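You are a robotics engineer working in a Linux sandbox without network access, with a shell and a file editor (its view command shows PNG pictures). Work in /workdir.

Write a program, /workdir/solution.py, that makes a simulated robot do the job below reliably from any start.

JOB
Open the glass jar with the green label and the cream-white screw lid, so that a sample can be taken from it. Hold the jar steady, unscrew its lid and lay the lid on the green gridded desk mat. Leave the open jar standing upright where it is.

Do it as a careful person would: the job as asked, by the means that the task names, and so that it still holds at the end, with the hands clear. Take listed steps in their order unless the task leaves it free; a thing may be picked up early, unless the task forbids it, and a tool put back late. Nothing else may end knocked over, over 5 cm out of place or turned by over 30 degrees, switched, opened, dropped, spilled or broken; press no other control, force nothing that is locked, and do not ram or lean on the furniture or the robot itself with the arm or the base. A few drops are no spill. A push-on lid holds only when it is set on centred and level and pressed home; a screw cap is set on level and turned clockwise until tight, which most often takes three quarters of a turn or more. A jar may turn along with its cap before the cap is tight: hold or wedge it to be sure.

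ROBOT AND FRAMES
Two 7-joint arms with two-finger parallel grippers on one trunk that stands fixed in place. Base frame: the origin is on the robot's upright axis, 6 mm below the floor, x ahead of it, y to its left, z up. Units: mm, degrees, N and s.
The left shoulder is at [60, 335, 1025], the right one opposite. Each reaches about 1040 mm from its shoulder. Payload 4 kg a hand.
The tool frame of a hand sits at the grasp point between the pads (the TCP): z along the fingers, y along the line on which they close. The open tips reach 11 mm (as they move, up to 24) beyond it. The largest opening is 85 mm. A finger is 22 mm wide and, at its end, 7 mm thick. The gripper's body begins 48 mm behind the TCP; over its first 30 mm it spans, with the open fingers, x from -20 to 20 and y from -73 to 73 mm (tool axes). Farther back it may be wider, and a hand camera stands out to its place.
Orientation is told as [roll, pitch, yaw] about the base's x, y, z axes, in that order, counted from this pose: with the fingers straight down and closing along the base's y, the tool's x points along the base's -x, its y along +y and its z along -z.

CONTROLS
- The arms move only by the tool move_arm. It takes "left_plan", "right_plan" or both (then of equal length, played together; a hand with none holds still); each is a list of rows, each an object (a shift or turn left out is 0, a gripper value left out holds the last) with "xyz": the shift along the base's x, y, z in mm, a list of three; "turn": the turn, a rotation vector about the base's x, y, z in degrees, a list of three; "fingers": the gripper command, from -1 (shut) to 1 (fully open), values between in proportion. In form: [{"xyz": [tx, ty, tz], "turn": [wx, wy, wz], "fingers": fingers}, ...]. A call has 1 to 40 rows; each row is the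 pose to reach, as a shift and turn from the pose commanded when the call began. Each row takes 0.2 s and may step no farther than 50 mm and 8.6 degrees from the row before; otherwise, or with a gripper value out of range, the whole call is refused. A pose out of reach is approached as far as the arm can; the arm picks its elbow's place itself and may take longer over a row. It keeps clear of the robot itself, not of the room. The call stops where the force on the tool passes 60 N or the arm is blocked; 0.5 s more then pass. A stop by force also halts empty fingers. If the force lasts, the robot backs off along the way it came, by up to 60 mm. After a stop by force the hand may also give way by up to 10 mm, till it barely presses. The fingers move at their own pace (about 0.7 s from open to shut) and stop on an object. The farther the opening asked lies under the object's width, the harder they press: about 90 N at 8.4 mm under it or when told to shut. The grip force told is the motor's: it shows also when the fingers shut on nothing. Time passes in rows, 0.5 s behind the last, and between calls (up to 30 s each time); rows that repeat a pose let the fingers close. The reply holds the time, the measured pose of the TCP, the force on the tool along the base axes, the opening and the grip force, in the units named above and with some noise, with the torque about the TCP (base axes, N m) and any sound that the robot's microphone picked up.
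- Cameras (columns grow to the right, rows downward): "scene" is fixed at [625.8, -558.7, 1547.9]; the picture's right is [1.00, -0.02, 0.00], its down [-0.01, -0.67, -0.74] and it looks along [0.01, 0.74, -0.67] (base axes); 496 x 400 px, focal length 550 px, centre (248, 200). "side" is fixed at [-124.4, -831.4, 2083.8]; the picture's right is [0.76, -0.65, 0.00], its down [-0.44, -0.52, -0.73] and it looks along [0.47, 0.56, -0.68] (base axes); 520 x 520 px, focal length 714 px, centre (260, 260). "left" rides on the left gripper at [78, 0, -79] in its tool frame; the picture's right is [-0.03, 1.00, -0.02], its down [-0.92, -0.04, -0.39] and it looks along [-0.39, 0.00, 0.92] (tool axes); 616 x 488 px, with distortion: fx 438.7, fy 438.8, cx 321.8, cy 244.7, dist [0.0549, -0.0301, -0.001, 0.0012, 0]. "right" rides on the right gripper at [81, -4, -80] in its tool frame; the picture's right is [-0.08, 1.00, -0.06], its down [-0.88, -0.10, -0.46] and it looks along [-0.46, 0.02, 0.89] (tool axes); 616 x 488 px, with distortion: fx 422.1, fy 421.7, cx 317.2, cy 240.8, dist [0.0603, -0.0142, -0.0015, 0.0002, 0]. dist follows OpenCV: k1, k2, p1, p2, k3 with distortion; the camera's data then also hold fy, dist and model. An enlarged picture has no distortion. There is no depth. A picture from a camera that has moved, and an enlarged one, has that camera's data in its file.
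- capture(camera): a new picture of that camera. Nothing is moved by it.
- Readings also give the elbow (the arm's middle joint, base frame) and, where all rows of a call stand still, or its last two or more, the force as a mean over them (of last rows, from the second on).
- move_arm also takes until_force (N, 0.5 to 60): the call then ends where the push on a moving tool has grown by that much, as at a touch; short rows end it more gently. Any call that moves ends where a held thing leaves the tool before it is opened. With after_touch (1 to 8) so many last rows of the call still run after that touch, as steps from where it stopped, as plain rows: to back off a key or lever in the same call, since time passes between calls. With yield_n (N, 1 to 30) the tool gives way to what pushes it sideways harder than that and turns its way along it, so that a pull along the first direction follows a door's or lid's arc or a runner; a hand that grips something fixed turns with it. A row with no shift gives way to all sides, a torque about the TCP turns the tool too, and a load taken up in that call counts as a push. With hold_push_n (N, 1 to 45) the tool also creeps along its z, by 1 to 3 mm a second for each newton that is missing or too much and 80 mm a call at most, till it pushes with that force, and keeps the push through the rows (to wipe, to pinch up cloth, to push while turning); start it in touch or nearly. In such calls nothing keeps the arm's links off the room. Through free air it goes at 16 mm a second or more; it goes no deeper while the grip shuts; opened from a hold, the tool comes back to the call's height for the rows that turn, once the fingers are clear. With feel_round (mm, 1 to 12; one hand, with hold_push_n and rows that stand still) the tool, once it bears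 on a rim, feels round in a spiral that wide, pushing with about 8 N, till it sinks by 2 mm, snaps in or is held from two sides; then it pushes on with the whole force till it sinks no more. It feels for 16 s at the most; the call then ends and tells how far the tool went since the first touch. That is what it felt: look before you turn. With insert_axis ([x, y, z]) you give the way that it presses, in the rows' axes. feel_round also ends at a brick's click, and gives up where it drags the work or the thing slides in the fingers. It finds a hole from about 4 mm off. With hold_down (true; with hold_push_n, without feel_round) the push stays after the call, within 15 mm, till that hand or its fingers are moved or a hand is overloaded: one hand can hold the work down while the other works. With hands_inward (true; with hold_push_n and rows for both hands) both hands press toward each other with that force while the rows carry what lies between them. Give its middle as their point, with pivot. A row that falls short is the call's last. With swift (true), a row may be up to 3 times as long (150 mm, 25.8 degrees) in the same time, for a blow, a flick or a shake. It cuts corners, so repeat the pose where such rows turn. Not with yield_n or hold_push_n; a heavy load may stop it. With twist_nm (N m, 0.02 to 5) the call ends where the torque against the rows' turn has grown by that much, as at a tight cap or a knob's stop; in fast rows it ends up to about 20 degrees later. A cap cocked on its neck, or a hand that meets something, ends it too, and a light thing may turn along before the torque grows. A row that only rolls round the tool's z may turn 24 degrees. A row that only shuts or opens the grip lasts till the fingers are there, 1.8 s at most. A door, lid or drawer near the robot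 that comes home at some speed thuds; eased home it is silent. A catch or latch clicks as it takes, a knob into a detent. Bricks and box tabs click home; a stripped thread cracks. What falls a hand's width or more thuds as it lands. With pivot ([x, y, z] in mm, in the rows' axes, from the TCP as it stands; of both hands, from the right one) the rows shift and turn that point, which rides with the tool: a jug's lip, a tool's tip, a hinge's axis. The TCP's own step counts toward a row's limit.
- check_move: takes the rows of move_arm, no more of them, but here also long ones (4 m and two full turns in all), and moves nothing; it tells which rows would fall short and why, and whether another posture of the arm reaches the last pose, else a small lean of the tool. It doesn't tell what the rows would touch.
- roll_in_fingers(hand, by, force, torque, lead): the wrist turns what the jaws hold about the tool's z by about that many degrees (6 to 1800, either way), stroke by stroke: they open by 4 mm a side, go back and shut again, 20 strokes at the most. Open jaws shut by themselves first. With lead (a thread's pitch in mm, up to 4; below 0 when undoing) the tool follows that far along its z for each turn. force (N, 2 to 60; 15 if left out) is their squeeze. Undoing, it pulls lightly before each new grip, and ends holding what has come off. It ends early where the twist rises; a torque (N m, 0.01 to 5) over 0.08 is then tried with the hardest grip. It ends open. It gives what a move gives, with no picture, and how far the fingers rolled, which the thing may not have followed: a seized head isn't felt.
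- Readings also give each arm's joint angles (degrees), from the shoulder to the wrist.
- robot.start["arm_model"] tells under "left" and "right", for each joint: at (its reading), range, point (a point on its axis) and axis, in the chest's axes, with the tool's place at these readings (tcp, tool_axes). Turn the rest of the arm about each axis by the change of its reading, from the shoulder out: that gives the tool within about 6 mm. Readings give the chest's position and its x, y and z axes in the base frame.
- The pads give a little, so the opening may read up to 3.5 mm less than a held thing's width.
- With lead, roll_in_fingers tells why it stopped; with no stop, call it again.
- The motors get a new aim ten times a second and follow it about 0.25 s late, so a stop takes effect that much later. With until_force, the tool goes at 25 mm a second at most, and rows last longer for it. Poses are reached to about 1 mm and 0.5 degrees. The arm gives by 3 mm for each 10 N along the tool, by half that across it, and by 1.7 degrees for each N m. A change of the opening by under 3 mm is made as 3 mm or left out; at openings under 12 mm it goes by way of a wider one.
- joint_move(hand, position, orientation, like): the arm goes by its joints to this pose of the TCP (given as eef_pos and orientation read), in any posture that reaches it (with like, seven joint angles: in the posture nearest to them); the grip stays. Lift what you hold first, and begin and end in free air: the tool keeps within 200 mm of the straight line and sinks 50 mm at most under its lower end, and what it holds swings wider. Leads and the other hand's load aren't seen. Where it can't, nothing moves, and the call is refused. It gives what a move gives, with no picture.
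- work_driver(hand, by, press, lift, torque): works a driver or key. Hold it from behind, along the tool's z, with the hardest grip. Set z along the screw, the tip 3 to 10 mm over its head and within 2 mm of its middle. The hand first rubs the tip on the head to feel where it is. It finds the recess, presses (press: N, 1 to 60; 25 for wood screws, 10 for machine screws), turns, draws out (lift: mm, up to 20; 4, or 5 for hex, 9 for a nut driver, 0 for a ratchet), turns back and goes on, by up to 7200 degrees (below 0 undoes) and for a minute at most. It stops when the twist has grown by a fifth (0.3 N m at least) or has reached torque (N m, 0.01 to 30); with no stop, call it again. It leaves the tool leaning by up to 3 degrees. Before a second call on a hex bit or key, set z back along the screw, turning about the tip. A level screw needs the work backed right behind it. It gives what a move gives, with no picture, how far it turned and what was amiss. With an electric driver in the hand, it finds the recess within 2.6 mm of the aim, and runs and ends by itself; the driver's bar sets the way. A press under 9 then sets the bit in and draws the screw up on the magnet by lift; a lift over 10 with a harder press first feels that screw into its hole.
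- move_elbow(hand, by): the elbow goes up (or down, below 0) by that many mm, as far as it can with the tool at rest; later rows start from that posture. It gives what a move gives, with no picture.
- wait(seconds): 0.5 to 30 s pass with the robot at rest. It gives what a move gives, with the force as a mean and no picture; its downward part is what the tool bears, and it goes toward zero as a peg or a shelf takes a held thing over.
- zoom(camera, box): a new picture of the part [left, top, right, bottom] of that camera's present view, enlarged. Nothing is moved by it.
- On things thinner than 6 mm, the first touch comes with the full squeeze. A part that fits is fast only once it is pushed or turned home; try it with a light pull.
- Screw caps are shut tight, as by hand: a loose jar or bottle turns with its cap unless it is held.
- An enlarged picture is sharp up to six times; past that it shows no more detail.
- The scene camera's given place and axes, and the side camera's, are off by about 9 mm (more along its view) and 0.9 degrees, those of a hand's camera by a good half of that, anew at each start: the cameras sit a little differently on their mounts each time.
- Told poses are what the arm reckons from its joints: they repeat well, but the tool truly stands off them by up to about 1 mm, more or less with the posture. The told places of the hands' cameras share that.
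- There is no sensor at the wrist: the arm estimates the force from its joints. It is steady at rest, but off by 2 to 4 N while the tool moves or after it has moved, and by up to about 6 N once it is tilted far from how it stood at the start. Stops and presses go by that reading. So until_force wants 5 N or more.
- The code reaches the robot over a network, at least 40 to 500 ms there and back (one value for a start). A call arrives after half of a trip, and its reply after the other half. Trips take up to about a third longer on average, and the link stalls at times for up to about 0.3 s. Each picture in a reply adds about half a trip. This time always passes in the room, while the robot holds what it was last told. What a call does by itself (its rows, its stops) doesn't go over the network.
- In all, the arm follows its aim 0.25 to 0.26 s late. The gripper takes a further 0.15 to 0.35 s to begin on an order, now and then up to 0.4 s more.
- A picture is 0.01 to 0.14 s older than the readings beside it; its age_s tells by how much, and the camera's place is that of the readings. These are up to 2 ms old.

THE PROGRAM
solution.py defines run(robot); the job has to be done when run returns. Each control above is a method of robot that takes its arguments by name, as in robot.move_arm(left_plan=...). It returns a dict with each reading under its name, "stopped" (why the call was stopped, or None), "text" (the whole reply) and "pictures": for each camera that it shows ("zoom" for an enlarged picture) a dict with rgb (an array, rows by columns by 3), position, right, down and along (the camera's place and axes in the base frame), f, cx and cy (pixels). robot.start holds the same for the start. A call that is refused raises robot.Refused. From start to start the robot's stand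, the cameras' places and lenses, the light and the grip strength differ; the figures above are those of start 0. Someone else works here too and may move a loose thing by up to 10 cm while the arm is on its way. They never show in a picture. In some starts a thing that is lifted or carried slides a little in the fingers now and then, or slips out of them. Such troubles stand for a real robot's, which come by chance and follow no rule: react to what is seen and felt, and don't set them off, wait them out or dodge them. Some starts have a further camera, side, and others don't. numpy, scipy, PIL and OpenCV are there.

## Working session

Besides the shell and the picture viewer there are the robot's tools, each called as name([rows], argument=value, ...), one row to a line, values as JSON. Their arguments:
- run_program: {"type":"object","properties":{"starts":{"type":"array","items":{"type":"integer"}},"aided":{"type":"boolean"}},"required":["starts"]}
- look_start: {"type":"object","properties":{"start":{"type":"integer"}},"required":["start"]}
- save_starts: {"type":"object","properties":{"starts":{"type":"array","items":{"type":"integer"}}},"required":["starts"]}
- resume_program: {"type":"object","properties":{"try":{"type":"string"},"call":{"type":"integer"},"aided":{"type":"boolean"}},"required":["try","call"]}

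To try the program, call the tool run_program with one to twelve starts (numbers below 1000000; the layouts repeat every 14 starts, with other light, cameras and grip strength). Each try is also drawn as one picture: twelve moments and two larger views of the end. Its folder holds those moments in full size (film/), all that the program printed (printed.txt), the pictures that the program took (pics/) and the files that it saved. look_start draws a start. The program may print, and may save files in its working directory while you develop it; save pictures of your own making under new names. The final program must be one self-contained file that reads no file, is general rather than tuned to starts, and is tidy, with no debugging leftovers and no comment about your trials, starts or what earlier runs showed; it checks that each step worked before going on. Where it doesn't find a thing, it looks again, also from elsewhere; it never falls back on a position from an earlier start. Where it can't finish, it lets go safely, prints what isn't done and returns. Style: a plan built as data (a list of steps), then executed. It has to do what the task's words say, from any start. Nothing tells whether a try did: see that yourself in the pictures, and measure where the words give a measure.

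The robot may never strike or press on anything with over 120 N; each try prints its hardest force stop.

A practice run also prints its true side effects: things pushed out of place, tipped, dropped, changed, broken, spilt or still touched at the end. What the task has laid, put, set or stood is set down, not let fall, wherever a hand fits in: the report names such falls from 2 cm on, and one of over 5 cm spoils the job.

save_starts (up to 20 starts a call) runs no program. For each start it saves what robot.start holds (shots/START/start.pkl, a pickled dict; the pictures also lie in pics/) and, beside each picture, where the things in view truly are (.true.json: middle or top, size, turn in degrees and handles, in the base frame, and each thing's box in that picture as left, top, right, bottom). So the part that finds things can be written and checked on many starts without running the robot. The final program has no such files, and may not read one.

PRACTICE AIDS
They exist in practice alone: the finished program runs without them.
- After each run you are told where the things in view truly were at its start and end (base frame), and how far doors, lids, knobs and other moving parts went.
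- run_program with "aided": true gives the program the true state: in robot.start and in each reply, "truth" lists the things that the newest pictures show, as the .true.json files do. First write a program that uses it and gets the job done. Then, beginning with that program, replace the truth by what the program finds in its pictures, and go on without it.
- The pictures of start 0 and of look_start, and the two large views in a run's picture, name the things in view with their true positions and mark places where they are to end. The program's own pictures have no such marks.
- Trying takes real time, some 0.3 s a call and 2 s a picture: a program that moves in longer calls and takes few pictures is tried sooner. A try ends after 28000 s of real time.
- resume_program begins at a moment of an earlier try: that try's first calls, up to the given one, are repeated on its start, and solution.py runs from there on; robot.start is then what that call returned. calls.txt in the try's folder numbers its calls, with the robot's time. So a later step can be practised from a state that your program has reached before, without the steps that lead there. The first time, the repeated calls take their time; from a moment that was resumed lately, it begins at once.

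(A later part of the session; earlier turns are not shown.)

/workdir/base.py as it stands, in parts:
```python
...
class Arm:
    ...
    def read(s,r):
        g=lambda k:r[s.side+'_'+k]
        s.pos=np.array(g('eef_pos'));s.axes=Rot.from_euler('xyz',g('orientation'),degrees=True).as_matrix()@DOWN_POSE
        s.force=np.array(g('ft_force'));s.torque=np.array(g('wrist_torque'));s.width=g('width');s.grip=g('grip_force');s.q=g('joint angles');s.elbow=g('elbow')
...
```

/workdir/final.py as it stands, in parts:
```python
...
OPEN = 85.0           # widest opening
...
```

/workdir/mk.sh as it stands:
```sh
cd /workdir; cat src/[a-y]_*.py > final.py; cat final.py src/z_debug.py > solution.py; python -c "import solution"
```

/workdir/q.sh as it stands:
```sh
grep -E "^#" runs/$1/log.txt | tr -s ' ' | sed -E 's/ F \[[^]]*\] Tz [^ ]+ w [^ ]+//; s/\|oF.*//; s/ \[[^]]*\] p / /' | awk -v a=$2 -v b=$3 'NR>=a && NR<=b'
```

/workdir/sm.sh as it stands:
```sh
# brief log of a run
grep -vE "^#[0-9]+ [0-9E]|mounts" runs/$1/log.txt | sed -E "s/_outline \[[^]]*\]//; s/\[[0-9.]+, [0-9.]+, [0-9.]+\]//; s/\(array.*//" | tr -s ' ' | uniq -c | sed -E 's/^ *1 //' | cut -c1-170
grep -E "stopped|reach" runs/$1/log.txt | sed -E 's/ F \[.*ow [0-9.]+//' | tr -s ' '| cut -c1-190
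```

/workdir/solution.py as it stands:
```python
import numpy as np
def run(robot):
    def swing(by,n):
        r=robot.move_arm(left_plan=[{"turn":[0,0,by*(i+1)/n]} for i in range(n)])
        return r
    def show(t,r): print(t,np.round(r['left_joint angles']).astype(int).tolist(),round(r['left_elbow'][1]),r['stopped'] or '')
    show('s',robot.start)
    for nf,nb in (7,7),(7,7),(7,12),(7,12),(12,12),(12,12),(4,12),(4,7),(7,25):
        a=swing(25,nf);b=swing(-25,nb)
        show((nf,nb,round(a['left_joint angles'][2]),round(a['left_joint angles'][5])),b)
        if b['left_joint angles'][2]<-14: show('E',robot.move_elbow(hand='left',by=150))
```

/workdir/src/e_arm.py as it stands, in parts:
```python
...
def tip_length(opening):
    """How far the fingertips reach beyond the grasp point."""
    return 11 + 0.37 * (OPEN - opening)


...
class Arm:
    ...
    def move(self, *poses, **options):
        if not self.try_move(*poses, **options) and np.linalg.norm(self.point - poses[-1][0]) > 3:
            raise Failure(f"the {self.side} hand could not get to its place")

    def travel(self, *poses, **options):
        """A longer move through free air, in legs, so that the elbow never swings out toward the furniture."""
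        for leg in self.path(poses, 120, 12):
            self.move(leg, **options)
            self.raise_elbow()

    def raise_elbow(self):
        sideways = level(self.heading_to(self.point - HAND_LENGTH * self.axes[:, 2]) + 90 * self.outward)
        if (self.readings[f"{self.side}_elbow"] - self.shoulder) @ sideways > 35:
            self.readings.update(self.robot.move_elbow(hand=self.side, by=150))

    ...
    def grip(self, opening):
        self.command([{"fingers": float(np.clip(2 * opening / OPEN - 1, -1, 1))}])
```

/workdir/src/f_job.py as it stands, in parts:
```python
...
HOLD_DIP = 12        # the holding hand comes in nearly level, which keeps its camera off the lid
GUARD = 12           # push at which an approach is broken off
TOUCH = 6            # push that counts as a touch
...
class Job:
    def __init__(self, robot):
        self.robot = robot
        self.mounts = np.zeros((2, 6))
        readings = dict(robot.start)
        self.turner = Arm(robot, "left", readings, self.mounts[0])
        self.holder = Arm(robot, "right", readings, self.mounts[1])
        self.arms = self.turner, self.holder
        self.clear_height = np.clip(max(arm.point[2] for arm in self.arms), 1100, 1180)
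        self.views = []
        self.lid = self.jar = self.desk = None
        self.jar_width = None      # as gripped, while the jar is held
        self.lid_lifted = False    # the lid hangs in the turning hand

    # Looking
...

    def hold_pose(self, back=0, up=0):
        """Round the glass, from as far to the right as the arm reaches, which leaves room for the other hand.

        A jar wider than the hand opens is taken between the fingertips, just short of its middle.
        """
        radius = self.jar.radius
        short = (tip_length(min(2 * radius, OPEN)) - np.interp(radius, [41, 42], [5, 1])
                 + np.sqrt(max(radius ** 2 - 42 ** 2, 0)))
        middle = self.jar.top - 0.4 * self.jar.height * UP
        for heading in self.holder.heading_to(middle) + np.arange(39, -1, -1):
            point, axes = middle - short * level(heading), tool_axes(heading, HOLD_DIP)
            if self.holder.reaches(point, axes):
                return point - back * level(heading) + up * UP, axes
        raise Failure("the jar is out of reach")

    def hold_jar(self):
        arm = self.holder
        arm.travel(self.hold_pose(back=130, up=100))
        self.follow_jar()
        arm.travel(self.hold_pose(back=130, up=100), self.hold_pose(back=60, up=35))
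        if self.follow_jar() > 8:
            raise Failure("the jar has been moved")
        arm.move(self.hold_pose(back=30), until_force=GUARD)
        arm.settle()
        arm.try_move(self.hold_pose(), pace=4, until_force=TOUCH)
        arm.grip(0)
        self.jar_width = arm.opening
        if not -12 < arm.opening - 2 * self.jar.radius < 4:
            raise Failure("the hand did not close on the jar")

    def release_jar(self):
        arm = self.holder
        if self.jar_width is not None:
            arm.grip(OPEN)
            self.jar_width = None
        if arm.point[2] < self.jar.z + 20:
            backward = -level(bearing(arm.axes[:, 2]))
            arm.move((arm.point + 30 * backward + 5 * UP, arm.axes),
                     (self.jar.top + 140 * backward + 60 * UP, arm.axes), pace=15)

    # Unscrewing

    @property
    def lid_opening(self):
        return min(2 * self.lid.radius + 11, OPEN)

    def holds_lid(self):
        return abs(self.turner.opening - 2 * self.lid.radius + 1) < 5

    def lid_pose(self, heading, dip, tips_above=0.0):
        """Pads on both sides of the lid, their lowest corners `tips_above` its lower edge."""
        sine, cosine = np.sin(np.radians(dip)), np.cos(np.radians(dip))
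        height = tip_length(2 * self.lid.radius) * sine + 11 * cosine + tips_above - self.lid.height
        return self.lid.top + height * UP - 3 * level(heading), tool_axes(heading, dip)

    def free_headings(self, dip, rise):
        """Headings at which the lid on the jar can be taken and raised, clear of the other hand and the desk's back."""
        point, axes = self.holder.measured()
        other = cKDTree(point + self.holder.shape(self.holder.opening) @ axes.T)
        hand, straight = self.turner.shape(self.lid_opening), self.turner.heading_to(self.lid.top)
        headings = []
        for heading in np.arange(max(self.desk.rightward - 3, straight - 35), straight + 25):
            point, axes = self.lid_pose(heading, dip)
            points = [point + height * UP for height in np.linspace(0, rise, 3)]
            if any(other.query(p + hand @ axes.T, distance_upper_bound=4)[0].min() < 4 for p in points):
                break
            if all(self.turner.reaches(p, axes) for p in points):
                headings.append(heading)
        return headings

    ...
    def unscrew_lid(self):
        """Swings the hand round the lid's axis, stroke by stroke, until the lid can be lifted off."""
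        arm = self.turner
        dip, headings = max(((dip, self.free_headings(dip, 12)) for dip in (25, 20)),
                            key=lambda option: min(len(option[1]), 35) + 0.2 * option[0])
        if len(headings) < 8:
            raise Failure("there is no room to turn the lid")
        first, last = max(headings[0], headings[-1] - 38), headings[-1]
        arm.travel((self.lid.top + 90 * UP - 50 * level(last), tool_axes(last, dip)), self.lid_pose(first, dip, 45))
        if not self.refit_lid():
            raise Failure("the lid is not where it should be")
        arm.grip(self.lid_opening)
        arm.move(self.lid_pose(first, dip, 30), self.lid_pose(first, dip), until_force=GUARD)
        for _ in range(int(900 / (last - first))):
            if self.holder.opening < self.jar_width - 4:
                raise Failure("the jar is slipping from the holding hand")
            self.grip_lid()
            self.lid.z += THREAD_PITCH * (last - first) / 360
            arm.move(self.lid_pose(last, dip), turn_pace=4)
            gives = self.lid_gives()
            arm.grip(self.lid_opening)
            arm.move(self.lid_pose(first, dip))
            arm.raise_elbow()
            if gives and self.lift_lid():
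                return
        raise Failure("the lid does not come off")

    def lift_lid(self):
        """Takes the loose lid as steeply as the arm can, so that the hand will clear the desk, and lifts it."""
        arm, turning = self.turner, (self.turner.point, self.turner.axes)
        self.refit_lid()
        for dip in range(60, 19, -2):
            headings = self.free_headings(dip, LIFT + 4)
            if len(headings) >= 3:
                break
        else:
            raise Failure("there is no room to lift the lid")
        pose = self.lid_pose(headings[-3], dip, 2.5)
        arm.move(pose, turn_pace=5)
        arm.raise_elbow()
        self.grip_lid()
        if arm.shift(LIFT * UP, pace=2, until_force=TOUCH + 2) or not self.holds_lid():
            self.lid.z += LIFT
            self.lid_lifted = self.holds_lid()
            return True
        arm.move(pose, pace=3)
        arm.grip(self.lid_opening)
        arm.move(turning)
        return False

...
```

resume_program(try="010_start52", call=66)

```text
start 52: the program ran to its end; ended at 135 s after 22 calls; force stops 0; side effects: mayonnaise jar is still touched; picture: runs/011_start52/film.png
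truly, at the start (base frame, mm): mayonnaise jar middle [894.0, 46.0, 839.0], turned -41.0 degrees; key case middle [636.0, 409.0, 1202.0], turned -41.0 degrees; pocket notebook middle [570.0, 270.0, 789.0], turned -20.0 degrees; pocket notebook middle [567.0, 272.0, 781.0], turned -28.0 degrees; pocket notebook middle [563.0, 274.0, 773.0], turned -36.0 degrees; desk thermometer middle [688.0, 141.0, 789.0], turned -41.0 degrees; folded glasses middle [720.0, 205.0, 789.0], turned -23.0 degrees; crumpled tissue middle [696.0, 337.0, 794.0], its own corners [[625.0, 360.0, 801.0], [646.0, 373.0, 774.0], [757.0, 301.0, 786.0], [738.0, 283.0, 813.0]], 29% lying open; coiled phone lead middle [709.0, 307.0, 780.0], turned -41.0 degrees; coiled headphone lead middle [709.0, 493.0, 1155.0], turned -41.0 degrees; pin box lid middle [798.0, 269.0, 830.0], turned -41.0 degrees; felt pen middle [725.0, 459.0, 874.0], turned -41.0 degrees; felt pen middle [747.0, 444.0, 860.0], turned -40.0 degrees; felt pen middle [708.0, 478.0, 853.0], turned -41.0 degrees; felt pen middle [752.0, 454.0, 864.0], turned -32.0 degrees; pin box middle [798.0, 269.0, 802.0], turned -41.0 degrees
truly, at the end (base frame, mm): mayonnaise jar middle [893.0, 47.0, 839.0], turned -41.0 degrees; lid middle [893.0, 47.0, 893.0], turned -41.0 degrees; drawing tablet middle [977.0, 6.0, 776.0], turned -40.0 degrees; computer mouse middle [1009.0, -28.0, 799.0], turned 29.0 degrees; keyboard space key middle [933.0, 204.0, 904.0], slid to -0.0 (shut 0.0, open 2.0); gridded desk mat middle [1014.0, -36.0, 770.0], turned -41.0 degrees; keyboard n key middle [958.0, 213.0, 904.0], slid to -0.0 (shut 0.0, open 2.0); keyboard middle [1023.0, 175.0, 896.0], turned -41.0 degrees; keyboard b key middle [944.0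, 225.0, 904.0], slid to -0.0 (shut 0.0, open 2.0); keyboard l key middle [1008.0, 195.0, 904.0], slid to -0.0 (shut 0.0, open 2.0); keyboard m key middle [1021.0, 183.0, 904.0], slid to -0.0 (shut 0.0, open 2.0); keyboard k key middle [994.0, 207.0, 904.0], slid to -0.0 (shut 0.0, open 2.0); keyboard j key middle [980.0, 219.0, 904.0], slid to -0.0 (shut 0.0, open 2.0); keyboard v key middle [930.0, 237.0, 904.0], slid to -0.0 (shut 0.0, open 2.0); keyboard h key middle [966.0, 231.0, 904.0], slid to -0.0 (shut 0.0, open 2.0); keyboard c key middle [916.0, 249.0, 904.0], slid to -0.0 (shut 0.0, open 2.0)
truly, parts that move: keyboard w key slides from 0 (shut) to 2 (open) mm: -0 at the start, -0 to -0 on the way, -0 at the end; keyboard x key slides from 0 (shut) to 2 (open) mm: -0 at the start, -0 to -0 on the way, -0 at the end; keyboard space key slides from 0 (shut) to 2 (open) mm: -0 at the start, -0 to -0 on the way, -0 at the end; keyboard c key slides from 0 (shut) to 2 (open) mm: -0 at the start, -0 to -0 on the way, -0 at the end; keyboard v key slides from 0 (shut) to 2 (open) mm: -0 at the start, -0 to -0 on the way, -0 at the end; keyboard b key slides from 0 (shut) to 2 (open) mm: -0 at the start, -0 to -0 on the way, -0 at the end; keyboard n key slides from 0 (shut) to 2 (open) mm: -0 at the start, -0 to -0 on the way, -0 at the end; keyboard s key slides from 0 (shut) to 2 (open) mm: -0 at the start, -0 to -0 on the way, -0 at the end
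s [4, 64, -9, 61, 88, -28, -63] 310 
(7, 7, 15, -18) [-1, 65, -20, 61, 97, -22, -64] 340 
E [2, 64, -15, 61, 93, -24, -63] 325 
(7, 7, 14, -18) [-2, 66, -24, 61, 99, -20, -63] 351 
E [8, 63, 1, 62, 81, -33, -63] 282 
(7, 12, 19, -19) [5, 64, -6, 62, 85, -29, -62] 302 
(7, 12, 16, -18) [1, 64, -16, 62, 91, -24, -62] 327 
E [5, 64, -6, 62, 85, -29, -62] 300 
(12, 12, 17, -18) [3, 64, -12, 62, 88, -26, -61] 316 
(12, 12, 14, -17) [0, 65, -19, 62, 93, -22, -61] 335 
E [3, 64, -12, 62, 88, -26, -61] 318 
(4, 12, 20, -19) [6, 64, -4, 62, 84, -30, -62] 296 
(4, 7, 22, -19) [8, 63, -1, 62, 82, -32, -63] 286 
(7, 25, 18, -19) [4, 64, -9, 62, 86, -27, -62] 307
```

```bash
cd /workdir && for r in runs/008* runs/009* runs/010*; do echo $r $(grep -E "HEAD \((25|20), 12" $r/log.txt | head -2 | tr -s ' ' | tr '\n' ' ') $(grep -B2 "lid_gives" $r/log.txt | head -1 | tr -s ' '| sed -E 's/.* q (\[[^]]*\]).*/\1/'); done; sh sm.sh 010_start55 | grep -v "FIT#.* lid.*\[[0-9. ]*17. *\]" | head -30; grep -E " r n" runs/010_start55/log.txt | tr -s ' ' | sed -E 's/ q \[.*\|/ |/' | sed -n 14,24p | cut -c1-200
```

```text
runs/008_start0 HEAD (25, 12) -52 -10 HEAD (20, 12) -52 -9 [ 46 62 32 66 7 1 -40]
runs/008_start5 HEAD (25, 12) -58 -26 HEAD (20, 12) -58 -24 [ 15 61 -13 82 -2 -32 14]
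runs/009_start2 HEAD (25, 12) -64 -18 HEAD (20, 12) -64 -16 [ 62 58 42 107 1 -36 -40]
runs/009_start4 HEAD (25, 12) -52 -23 HEAD (20, 12) -52 -21 [ 42 64 24 70 -4 -19 -20]
runs/009_start7 HEAD (25, 12) -44 -20 HEAD (20, 12) -44 -18 [ 16 51 6 81 19 -23 -20]
runs/010_start43 HEAD (25, 12) -55 -24 HEAD (20, 12) -55 -21 [ 35 58 12 98 -6 -44 -8]
runs/010_start45 HEAD (25, 12) -52 -21 HEAD (20, 12) -52 -20 [ -2 84 -72 62 -39 -38 102]
runs/010_start48 HEAD (25, 12) -49 -26 HEAD (20, 12) -49 -24 [ 23 66 8 70 16 -27 -19]
runs/010_start50 HEAD (25, 12) -50 -20 HEAD (20, 12) -50 -17 [ 33 63 21 77 0 -27 -20]
runs/010_start51 HEAD (25, 12) -58 -26 HEAD (20, 12) -58 -23 [ 29 54 11 92 5 -36 -12]
runs/010_start52 HEAD (25, 12) -43 -18 HEAD (20, 12) -43 -17 [ 27 59 16 73 18 -18 -30]
runs/010_start53 HEAD (25, 12) -47 -19 HEAD (20, 12) -47 -17 [ 30 62 16 79 -1 -29 -14]
runs/010_start54 HEAD (25, 12) -59 -19 HEAD (20, 12) -59 -18 [ 40 45 22 91 10 -18 -25]
runs/010_start55 HEAD (25, 12) -45 -1 HEAD (20, 12) -45 1 [ 43 64 42 72 0 -6 -41]
 SEARCH [850. 36. 912.] 2.59
 SEARCH [870. 40. 890.] 2.57
 FIT#37 lid [870.3 42.5 907.4] [74.5 16.6] moved [ 0.1 -0. -0.2] q 0.93 err [ 0.3 -0.5 -0.6] -29.0 0
 FIT#37 lid [870.5 42.5 907. ] [74.9 16. ] moved [ 0.2 0. -0.4] q 0.93 err [ 0.5 -0.5 -1. ] -29.0 0
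 FIT#37 lid [870.4 42.5 907.2] [74.6 16.6] moved [ 0.1 -0. -0.2] q 0.93 err [ 0.4 -0.5 -0.8] -29.0 0
 FIT#37 body [870.4 42.5 907.2] [ 88.8 126.7] moved [0. 0. 0.] q 0.99 err [-0.6 -0.5 3.2] -42.0 0
 FIT#44 lid [870.2 42.3 907.2] [74.6 16.6] moved [-0.2 -0.2 0. ] q 0.93 err [ 0.2 -0.7 -0.8] -29.0 0
 FIT#48 lid [870. 42.3 907.2] [74.6 16.6] moved [-0.2 0. 0. ] q 0.95 err [ 0. -0.7 -0.8] -29.0 0
 FAILURE the hand did not close on the jar
 SEARCH [890. 86.3 887.2] 2.59
 FIT#64 lid [891. 81. 907.9] [74.7 15.8] moved [ 0.1 0.1 -0.6] q 1.00 err [-1. -1. -0.1] -22.0 0
 FIT#64 lid [891.3 81.1 907.8] [74.7 16.3] moved [ 0.2 0.1 -0.6] q 1.00 err [-0.7 -0.9 -0.2] -22.0 0
 FIT#64 lid [891. 80.8 908.4] [74.4 16.6] moved [-0.2 -0.1 0.1] q 1.00 err [-1. -1.2 0.4] -22.0 0
 FIT#64 body [891. 81. 907.9] [ 88.1 125.9] moved [0. 0. 0.] q 1.00 err [-1. -1. 3.9] -35.0 0
 FIT#69 lid [891. 80.5 907.9] [74.7 15.8] moved [-0.1 -0.5 0. ] q 0.99 err [-1. -1.5 -0.1] -22.0 0
 FIT#73 lid [891.1 80.5 907.9] [74.7 15.8] moved [0.1 0. 0. ] q 0.98 err [-0.9 -1.5 -0.1] -22.0 0
 HEAD (25, 12) -45 -1
 HEAD (20, 12) -45 1
 FIT#85 lid [892.8 82.6 907.5] [74.7 15.8] moved [ 1.8 2.1 -0.4] q 0.94 err [-0.2 -0.4 -0.5] -20.0 0
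      3  lid_gives False
 FAILURE the left hand could not get to its place
 SEARCH [892.8 86.6 883.9] 2.62
 FIT#121 lid [892.7 84.7 911.9] [73.7 15.6] moved [-0. 0.1 -0.3] q 0.97 err [-1.3 -1.3 2.9] 95.0 0
 FIT#121 lid [892.7 84.8 911.5] [74. 14.9] moved [-0. 0. -0.9] q 0.98 err [-1.3 -1.2 2.5] 95.0 0
 FIT#121 lid [892.9 84.9 911.3] [74. 15.3] moved [ 0.1 0. -0.9] q 0.98 err [-1.1 -1.1 2.3] 95.0 0
 FIT#121 body [892.7 84.8 911.5] [ 87.3 125.5] moved [0. 0. 0.] q 0.97 err [-1.3 -1.2 7.5] -30.0 0
 FIT#127 lid [892.8 84.9 911.5] [74. 14.9] moved [0.1 0.2 0. ] q 0.94 err [-1.2 -1.1 2.5] 95.0 0
 FIT#132 lid [892.5 84.9 911.5] [74. 14.9] moved [-0.3 0. 0. ] q 0.82 err [-1.5 -1.1 2.5] 95.0 0
 HEAD (25, 12) -45 -8
 HEAD (20, 12) -45 -7
#46 52.4 r n4 [ 30.7 62.9 -65. ] p [832.9 -33. 891.9] F [ 0.1 -1.1 0.6] Tz 0.22 w 85.3 |oF [ 0.4 0.4 -0.5] ow 85.3 
#49 55.2 r n2 [ 13. 27. -35.] p [845.6 -5.7 856.5] F [ 0.2 -0.9 2.1] Tz 0.22 w 85.3 |oF [ 0.5 0.4 -0.6] ow 85.3 
#50 56.0 r n1 [ 0.5 -0.9 -0. ] p [847.1 -6.9 856.8] F [ 1.2 -2.2 1.7] Tz 0.4 w 85.3 |oF [ 0.6 0.3 -0.6] ow 85.3 
#51 58.1 r n8 [13.2 27. 0. ] p [859.9 20. 856.4] F [-1.4 -2. 0.6] Tz -0.06 w 85.3 |oF [ 0.5 0.3 -0.5] ow 85.3 
#52 59.9 r n1 grip 0 p [859.4 20.5 855.8] F [ 0. -0.9 0.2] Tz 0.04 w 31.9 |oF [ 0.7 0.3 -0.6] ow 85.3 {'stopped': 'stopped in row 1 (right hand): the held thing left the tool; the commanded pose is no
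#53 61.6 r n1 grip 85 p [859.2 20.5 855.9] F [ 1.1 -1.1 1.8] Tz 0.18 w 85.3 |oF [ 0.5 0.4 -0.6] ow 85.3 
#54 64.8 r n13 [ -51. -103.9 111.4] p [807.8 -83.8 967.2] F [ 2. -0.9 0.9] Tz 0.21 w 85.3 |oF [ 0.6 0.3 -0.6] ow 85.3 
#60 70.1 r n2 [-11.1 4.3 14.4] p [797.3 -79.3 981.1] F [ 0. -1. 0.7] Tz -0.03 w 85.3 |oF [-1. 0.2 0.5] ow 85.3 
#61 71.1 r n2 [-11.1 4.3 14.4] p [786.4 -74.9 996.4] F [ 1.3 -1.6 0.9] Tz 0.07 w 85.3 |oF [-1.2 0.3 0.4] ow 85.3 
#62 72.2 r n2 [-11.1 4.3 14.4] p [ 774.8 -71. 1010.6] F [-0.6 -0.9 -0.2] Tz -0.12 w 85.3 |oF [-1.3 -0.1 0.7] ow 85.3 
#65 84.1 r n2 [ 17.5 4. -17.6] p [792.6 -66.8 991.7] F [ 0.9 -1.1 -0.3] Tz 0.2 w 85.3 |oF [-0.7 0.1 0.4] ow 85.3 
```

```bash
cd /workdir && sh q.sh 010_start45 34 62 | cut -c1-140; echo; sh q.sh 010_start55 62 92 | cut -c1-140 | grep -v "n3\|grip"
```

```text
#54 71.6 r n1 grip 0 p [893.2 -30.8 832.4] q [ 1 85 -8 39 -91 53 122] e [ 479 -331 1066] 
#55 73.6 l n2 [ 797.5 29.9 1002.6] q [19 43 -6 68 11 24 -8] e [ 332 242 1333] 
#56 74.8 l n2 [827.2 17.5 986.7] q [ 22 46 0 74 12 6 -12] e [ 341 220 1319] 
#57 76.0 l n2 [856.6 4.6 971.3] q [ 27 51 9 76 8 -11 -15] e [ 354 184 1288] 
#58 77.8 l n2 [870.9 -1.5 956.1] q [ 10 56 -16 70 29 -10 -12] e [ 404 274 1261] 
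#59 ELBOW left [870.8, -1.8, 956.8] q [ 14 55 -8 70 43 -12 -32] e [ 396. 250. 1266.] 
#60 81.4 l n2 [886.4 -6.5 941.3] q [ -8 74 -61 60 75 10 -15] e [ 458 392 1148] 
#61 ELBOW left [886.2, -6.9, 941.7] q [ -1 66 -37 60 -54 6 94] e [ 441. 342. 1203.] 
#62 88.9 l n2 [901.9 -11.3 927. ] q [ 2 70 -27 45 -49 27 88] e [ 456 323 1168] 
#63 ELBOW left [902.0, -11.3, 927.3] q [ 4 70 -20 45 -57 30 91] e [ 453. 310. 1174.] 
#66 91.9 l n1 grip 83 p [902. -11.2 927.5] q [ 4 70 -21 45 -57 29 91] e [ 453 310 1174] 
#67 94.3 l n3 [901. -10.7 881.6] q [ 2 74 -24 46 -58 27 98] e [ 463 319 1145] 
#68 96.5 l n1 grip 0 p [901.2 -11.1 882.3] q [ 2 74 -24 46 -58 27 97] e [ 463 319 1145] 
#69 98.9 l n8 [899.1 -12.5 882.8] q [ -2 84 -72 62 -39 -38 102] e [ 477 351 1075] 
#70 100.2 l n3 [899.9 -12.1 883.1] q [ -2 84 -72 62 -39 -38 102] e [ 477 351 1077] 
#71 101.5 l n3 [899.9 -12.3 883. ] q [ -2 84 -72 62 -39 -37 102] e [ 477 351 1076] 
#72 103.7 l n1 grip 83 p [900.7 -12.2 881.7] q [ -1 84 -72 62 -39 -37 102] e [ 477 350 1076] 
#73 106.1 l n5 [901.1 -11.6 882.1] q [ 5 73 -18 45 -66 30 99] e [ 461 304 1150] 
#74 ELBOW left [901.0, -11.6, 881.2] q [ 7 72 -9 46 -75 33 102] e [ 458. 285. 1155.] 
#75 108.3 l n1 [901.1 -10.1 882.7] q [ 7 72 -9 46 -75 33 101] e [ 457 286 1156] 
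#76 110.6 l n1 grip 0 p [901.1 -10.8 882.2] q [ 7 72 -9 45 -75 34 101] e [ 458 286 1155] 
#77 113.1 l n8 [899.3 -12.4 882.4] q [ 31 65 19 64 -159 14 143] e [ 390 138 1201] 
#78 114.3 l n3 [899.5 -11.6 882.5] q [ 32 65 20 64 -156 14 138] e [ 388 133 1200] 
#79 115.6 l n3 [899.8 -11.7 882.4] q [ 32 65 21 64 -156 15 138] e [ 388 132 1199] 
#80 116.9 l n1 grip 83 p [901. -12.2 883.8] q [ 32 65 21 64 -156 15 138] e [ 388 133 1199] 
#81 119.1 l n5 [901.4 -10.5 882.6] q [ 12 71 4 46 -87 39 103] e [ 452 255 1159] 
#82 120.1 l n1 [900.8 -12.1 882.6] q [ 12 71 4 46 -88 38 103] e [ 452 255 1159] 
#83 122.1 l n1 grip 0 p [900.7 -11.4 882.2] q [ 12 71 4 46 -88 38 104] e [ 452 255 1159] 
#84 124.5 l n8 [899.8 -12.8 882.4] q [ 32 65 21 64 -156 15 138] e [ 387 130 1199] 

#94 120.1 l n6 [890.2 84.9 907.9] q [ 3 61 -7 67 78 -27 -56] e [ 427 314 1229] 
#95 120.8 l n1 [890.1 84.7 908.4] q [ 3 61 -6 67 78 -27 -56] e [ 427 314 1230] 
#97 125.0 l n10 [890.6 83.8 908.8] q [ 43 64 41 72 -6 -7 -35] e [ 342 75 1204] 
#101 131.2 l n6 [890.8 84.8 908.3] q [ -3 63 -21 66 86 -19 -54] e [ 432 356 1219] 
#102 ELBOW left [890.7, 84.5, 908.7] q [ 0 62 -14 66 82 -22 -55] e [ 430. 335. 1226.] 
#104 136.7 l n10 [890.7 84. 909.6] q [ 42 64 40 72 -9 -7 -31] e [ 344 79 1208] 
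#108 143.8 l n6 [888.6 81.5 907.9] q [-16 74 -57 66 68 5 -8] e [ 445 446 1149] 
#109 145.2 l n5 [888.7 79.5 936.6] q [-16 73 -62 65 67 9 -6] e [ 441 451 1156] 
#111 150.0 r n12 [835. -44.6 968.1] q [ -4 67 -13 56 -83 56 120] e [ 444 -365 1193] 
#112 152.2 l n6 [ 743.5 88.7 1041.5] q [ 36 32 14 83 28 23 -47] e [ 247 202 1379] 
#114 153.2 l n2 [ 751. 104.6 1034.2] q [ 20 33 -3 77 20 30 -26] e [ 280 257 1376] 
#115 154.2 l n2 [ 758.3 121.8 1026.8] q [ 9 37 -14 69 14 40 -9] e [ 310 297 1361] 
#116 ELBOW left [758.0, 122.8, 1026.9] q [ 9 37 -14 69 14 40 -9] e [ 310. 297. 1362.] 
#117 156.1 r n2 [824.1 -41. 983. ] q [ -1 58 -10 63 -80 49 114] e [ 418 -344 1246] 
#118 157.2 r n2 [812.8 -36.4 997.4] q [ 4 51 -3 67 -77 43 103] e [ 388 -310 1288] 
#119 158.3 r n2 [ 801.5 -32.7 1011.2] q [ 12 46 5 68 -67 40 86] e [ 359 -273 1315] 
#122 167.9 r n2 [811.3 -39.1 995.3] q [ 4 51 -4 68 -76 43 104] e [ 388 -314 1287] 
#123 168.9 r n2 [820.5 -46.7 978.8] q [ -2 58 -10 64 -81 49 115] e [ 417 -348 1246] 
#124 170.0 r n2 [830.4 -53.5 961.5] q [ -5 67 -13 57 -83 57 122] e [ 444 -372 1192] 
```

```bash
cd /workdir && python - <<'EOF'
import re
p='src/f_job.py';s=open(p).read()
def rep(a,b):
    global s
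    assert s.count(a)==1,(s.count(a),a)
    s=s.replace(a,b)
rep("""GUARD = 12 ""","""TURN_DIP = 15        # so does the turning hand, which keeps its wrist bent and its elbow in
GUARD = 12 """)
rep("""        self.jar_width = None      # as gripped, while the jar is held
        self.lid_lifted = False    # the lid hangs in the turning hand
""","""        self.jar_gripped = self.lid_lifted = False
""")
rep("""    def hold_pose(self, back=0, up=0):""","""    @property
    def jar_width(self):
        \"\"\"As far as the hand can span it.\"\"\"
        return min(2 * self.jar.radius, OPEN)

    def holds_jar(self):
        return self.holder.opening > self.jar_width - 8

    def hold_pose(self, back=0, up=0):""")
rep("""A jar wider than the hand opens is taken between the fingertips, just short of its middle.""","""A jar wider than the hand opens is seated between the fingertips, as deep as it goes.""")
rep("""        short = (tip_length(min(2 * radius, OPEN)) - np.interp(radius, [41, 42], [5, 1])
                 + np.sqrt(max(radius ** 2 - 42 ** 2, 0)))""","""        short = tip_length(self.jar_width) + np.interp(self.jar.radius, [41, 42, 43, 46], [-5, -1, 5.5, 13])""")
rep("""        radius = self.jar.radius
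        short""","""        short""")
rep("""        arm.grip(0)
        self.jar_width = arm.opening
        if not -12 < arm.opening - 2 * self.jar.radius < 4:""","""        self.jar_gripped = True
        arm.grip(self.jar_width - 11)   # the full squeeze, but no more travel that could push a slipping jar away
        if not self.holds_jar():""")
rep("""        if self.jar_width is not None:
            arm.grip(OPEN)
            self.jar_width = None""","""        if self.jar_gripped:
            arm.grip(OPEN)
            self.jar_gripped = False""")
rep("""        dip, headings = max(((dip, self.free_headings(dip, 12)) for dip in (25, 20)),
                            key=lambda option: min(len(option[1]), 35) + 0.2 * option[0])
""","""        headings = self.free_headings(dip, 12)
""")
rep("""until the lid can be lifted off.\"\"\"
        arm = self.turner
""","""until the lid can be lifted off.\"\"\"
        arm, dip = self.turner, TURN_DIP
""")
rep("""straight + 25):""","""straight + 10):""")
rep("""            if self.holder.opening < self.jar_width - 4:""","""            if not self.holds_jar():""")
rep("""self.lid_pose(last, dip), turn_pace=4)""","""self.lid_pose(last, dip), turn_pace=5)""")
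rep("""            arm.move(self.lid_pose(first, dip))
            arm.raise_elbow()
""","""            arm.travel(self.lid_pose(first, dip), turn_pace=4)
""")
rep("""        arm.move(turning)
""","""        arm.travel(turning)
""")
open(p,'w').write(s)
EOF
sh mk.sh
```

```text
(no output)
```

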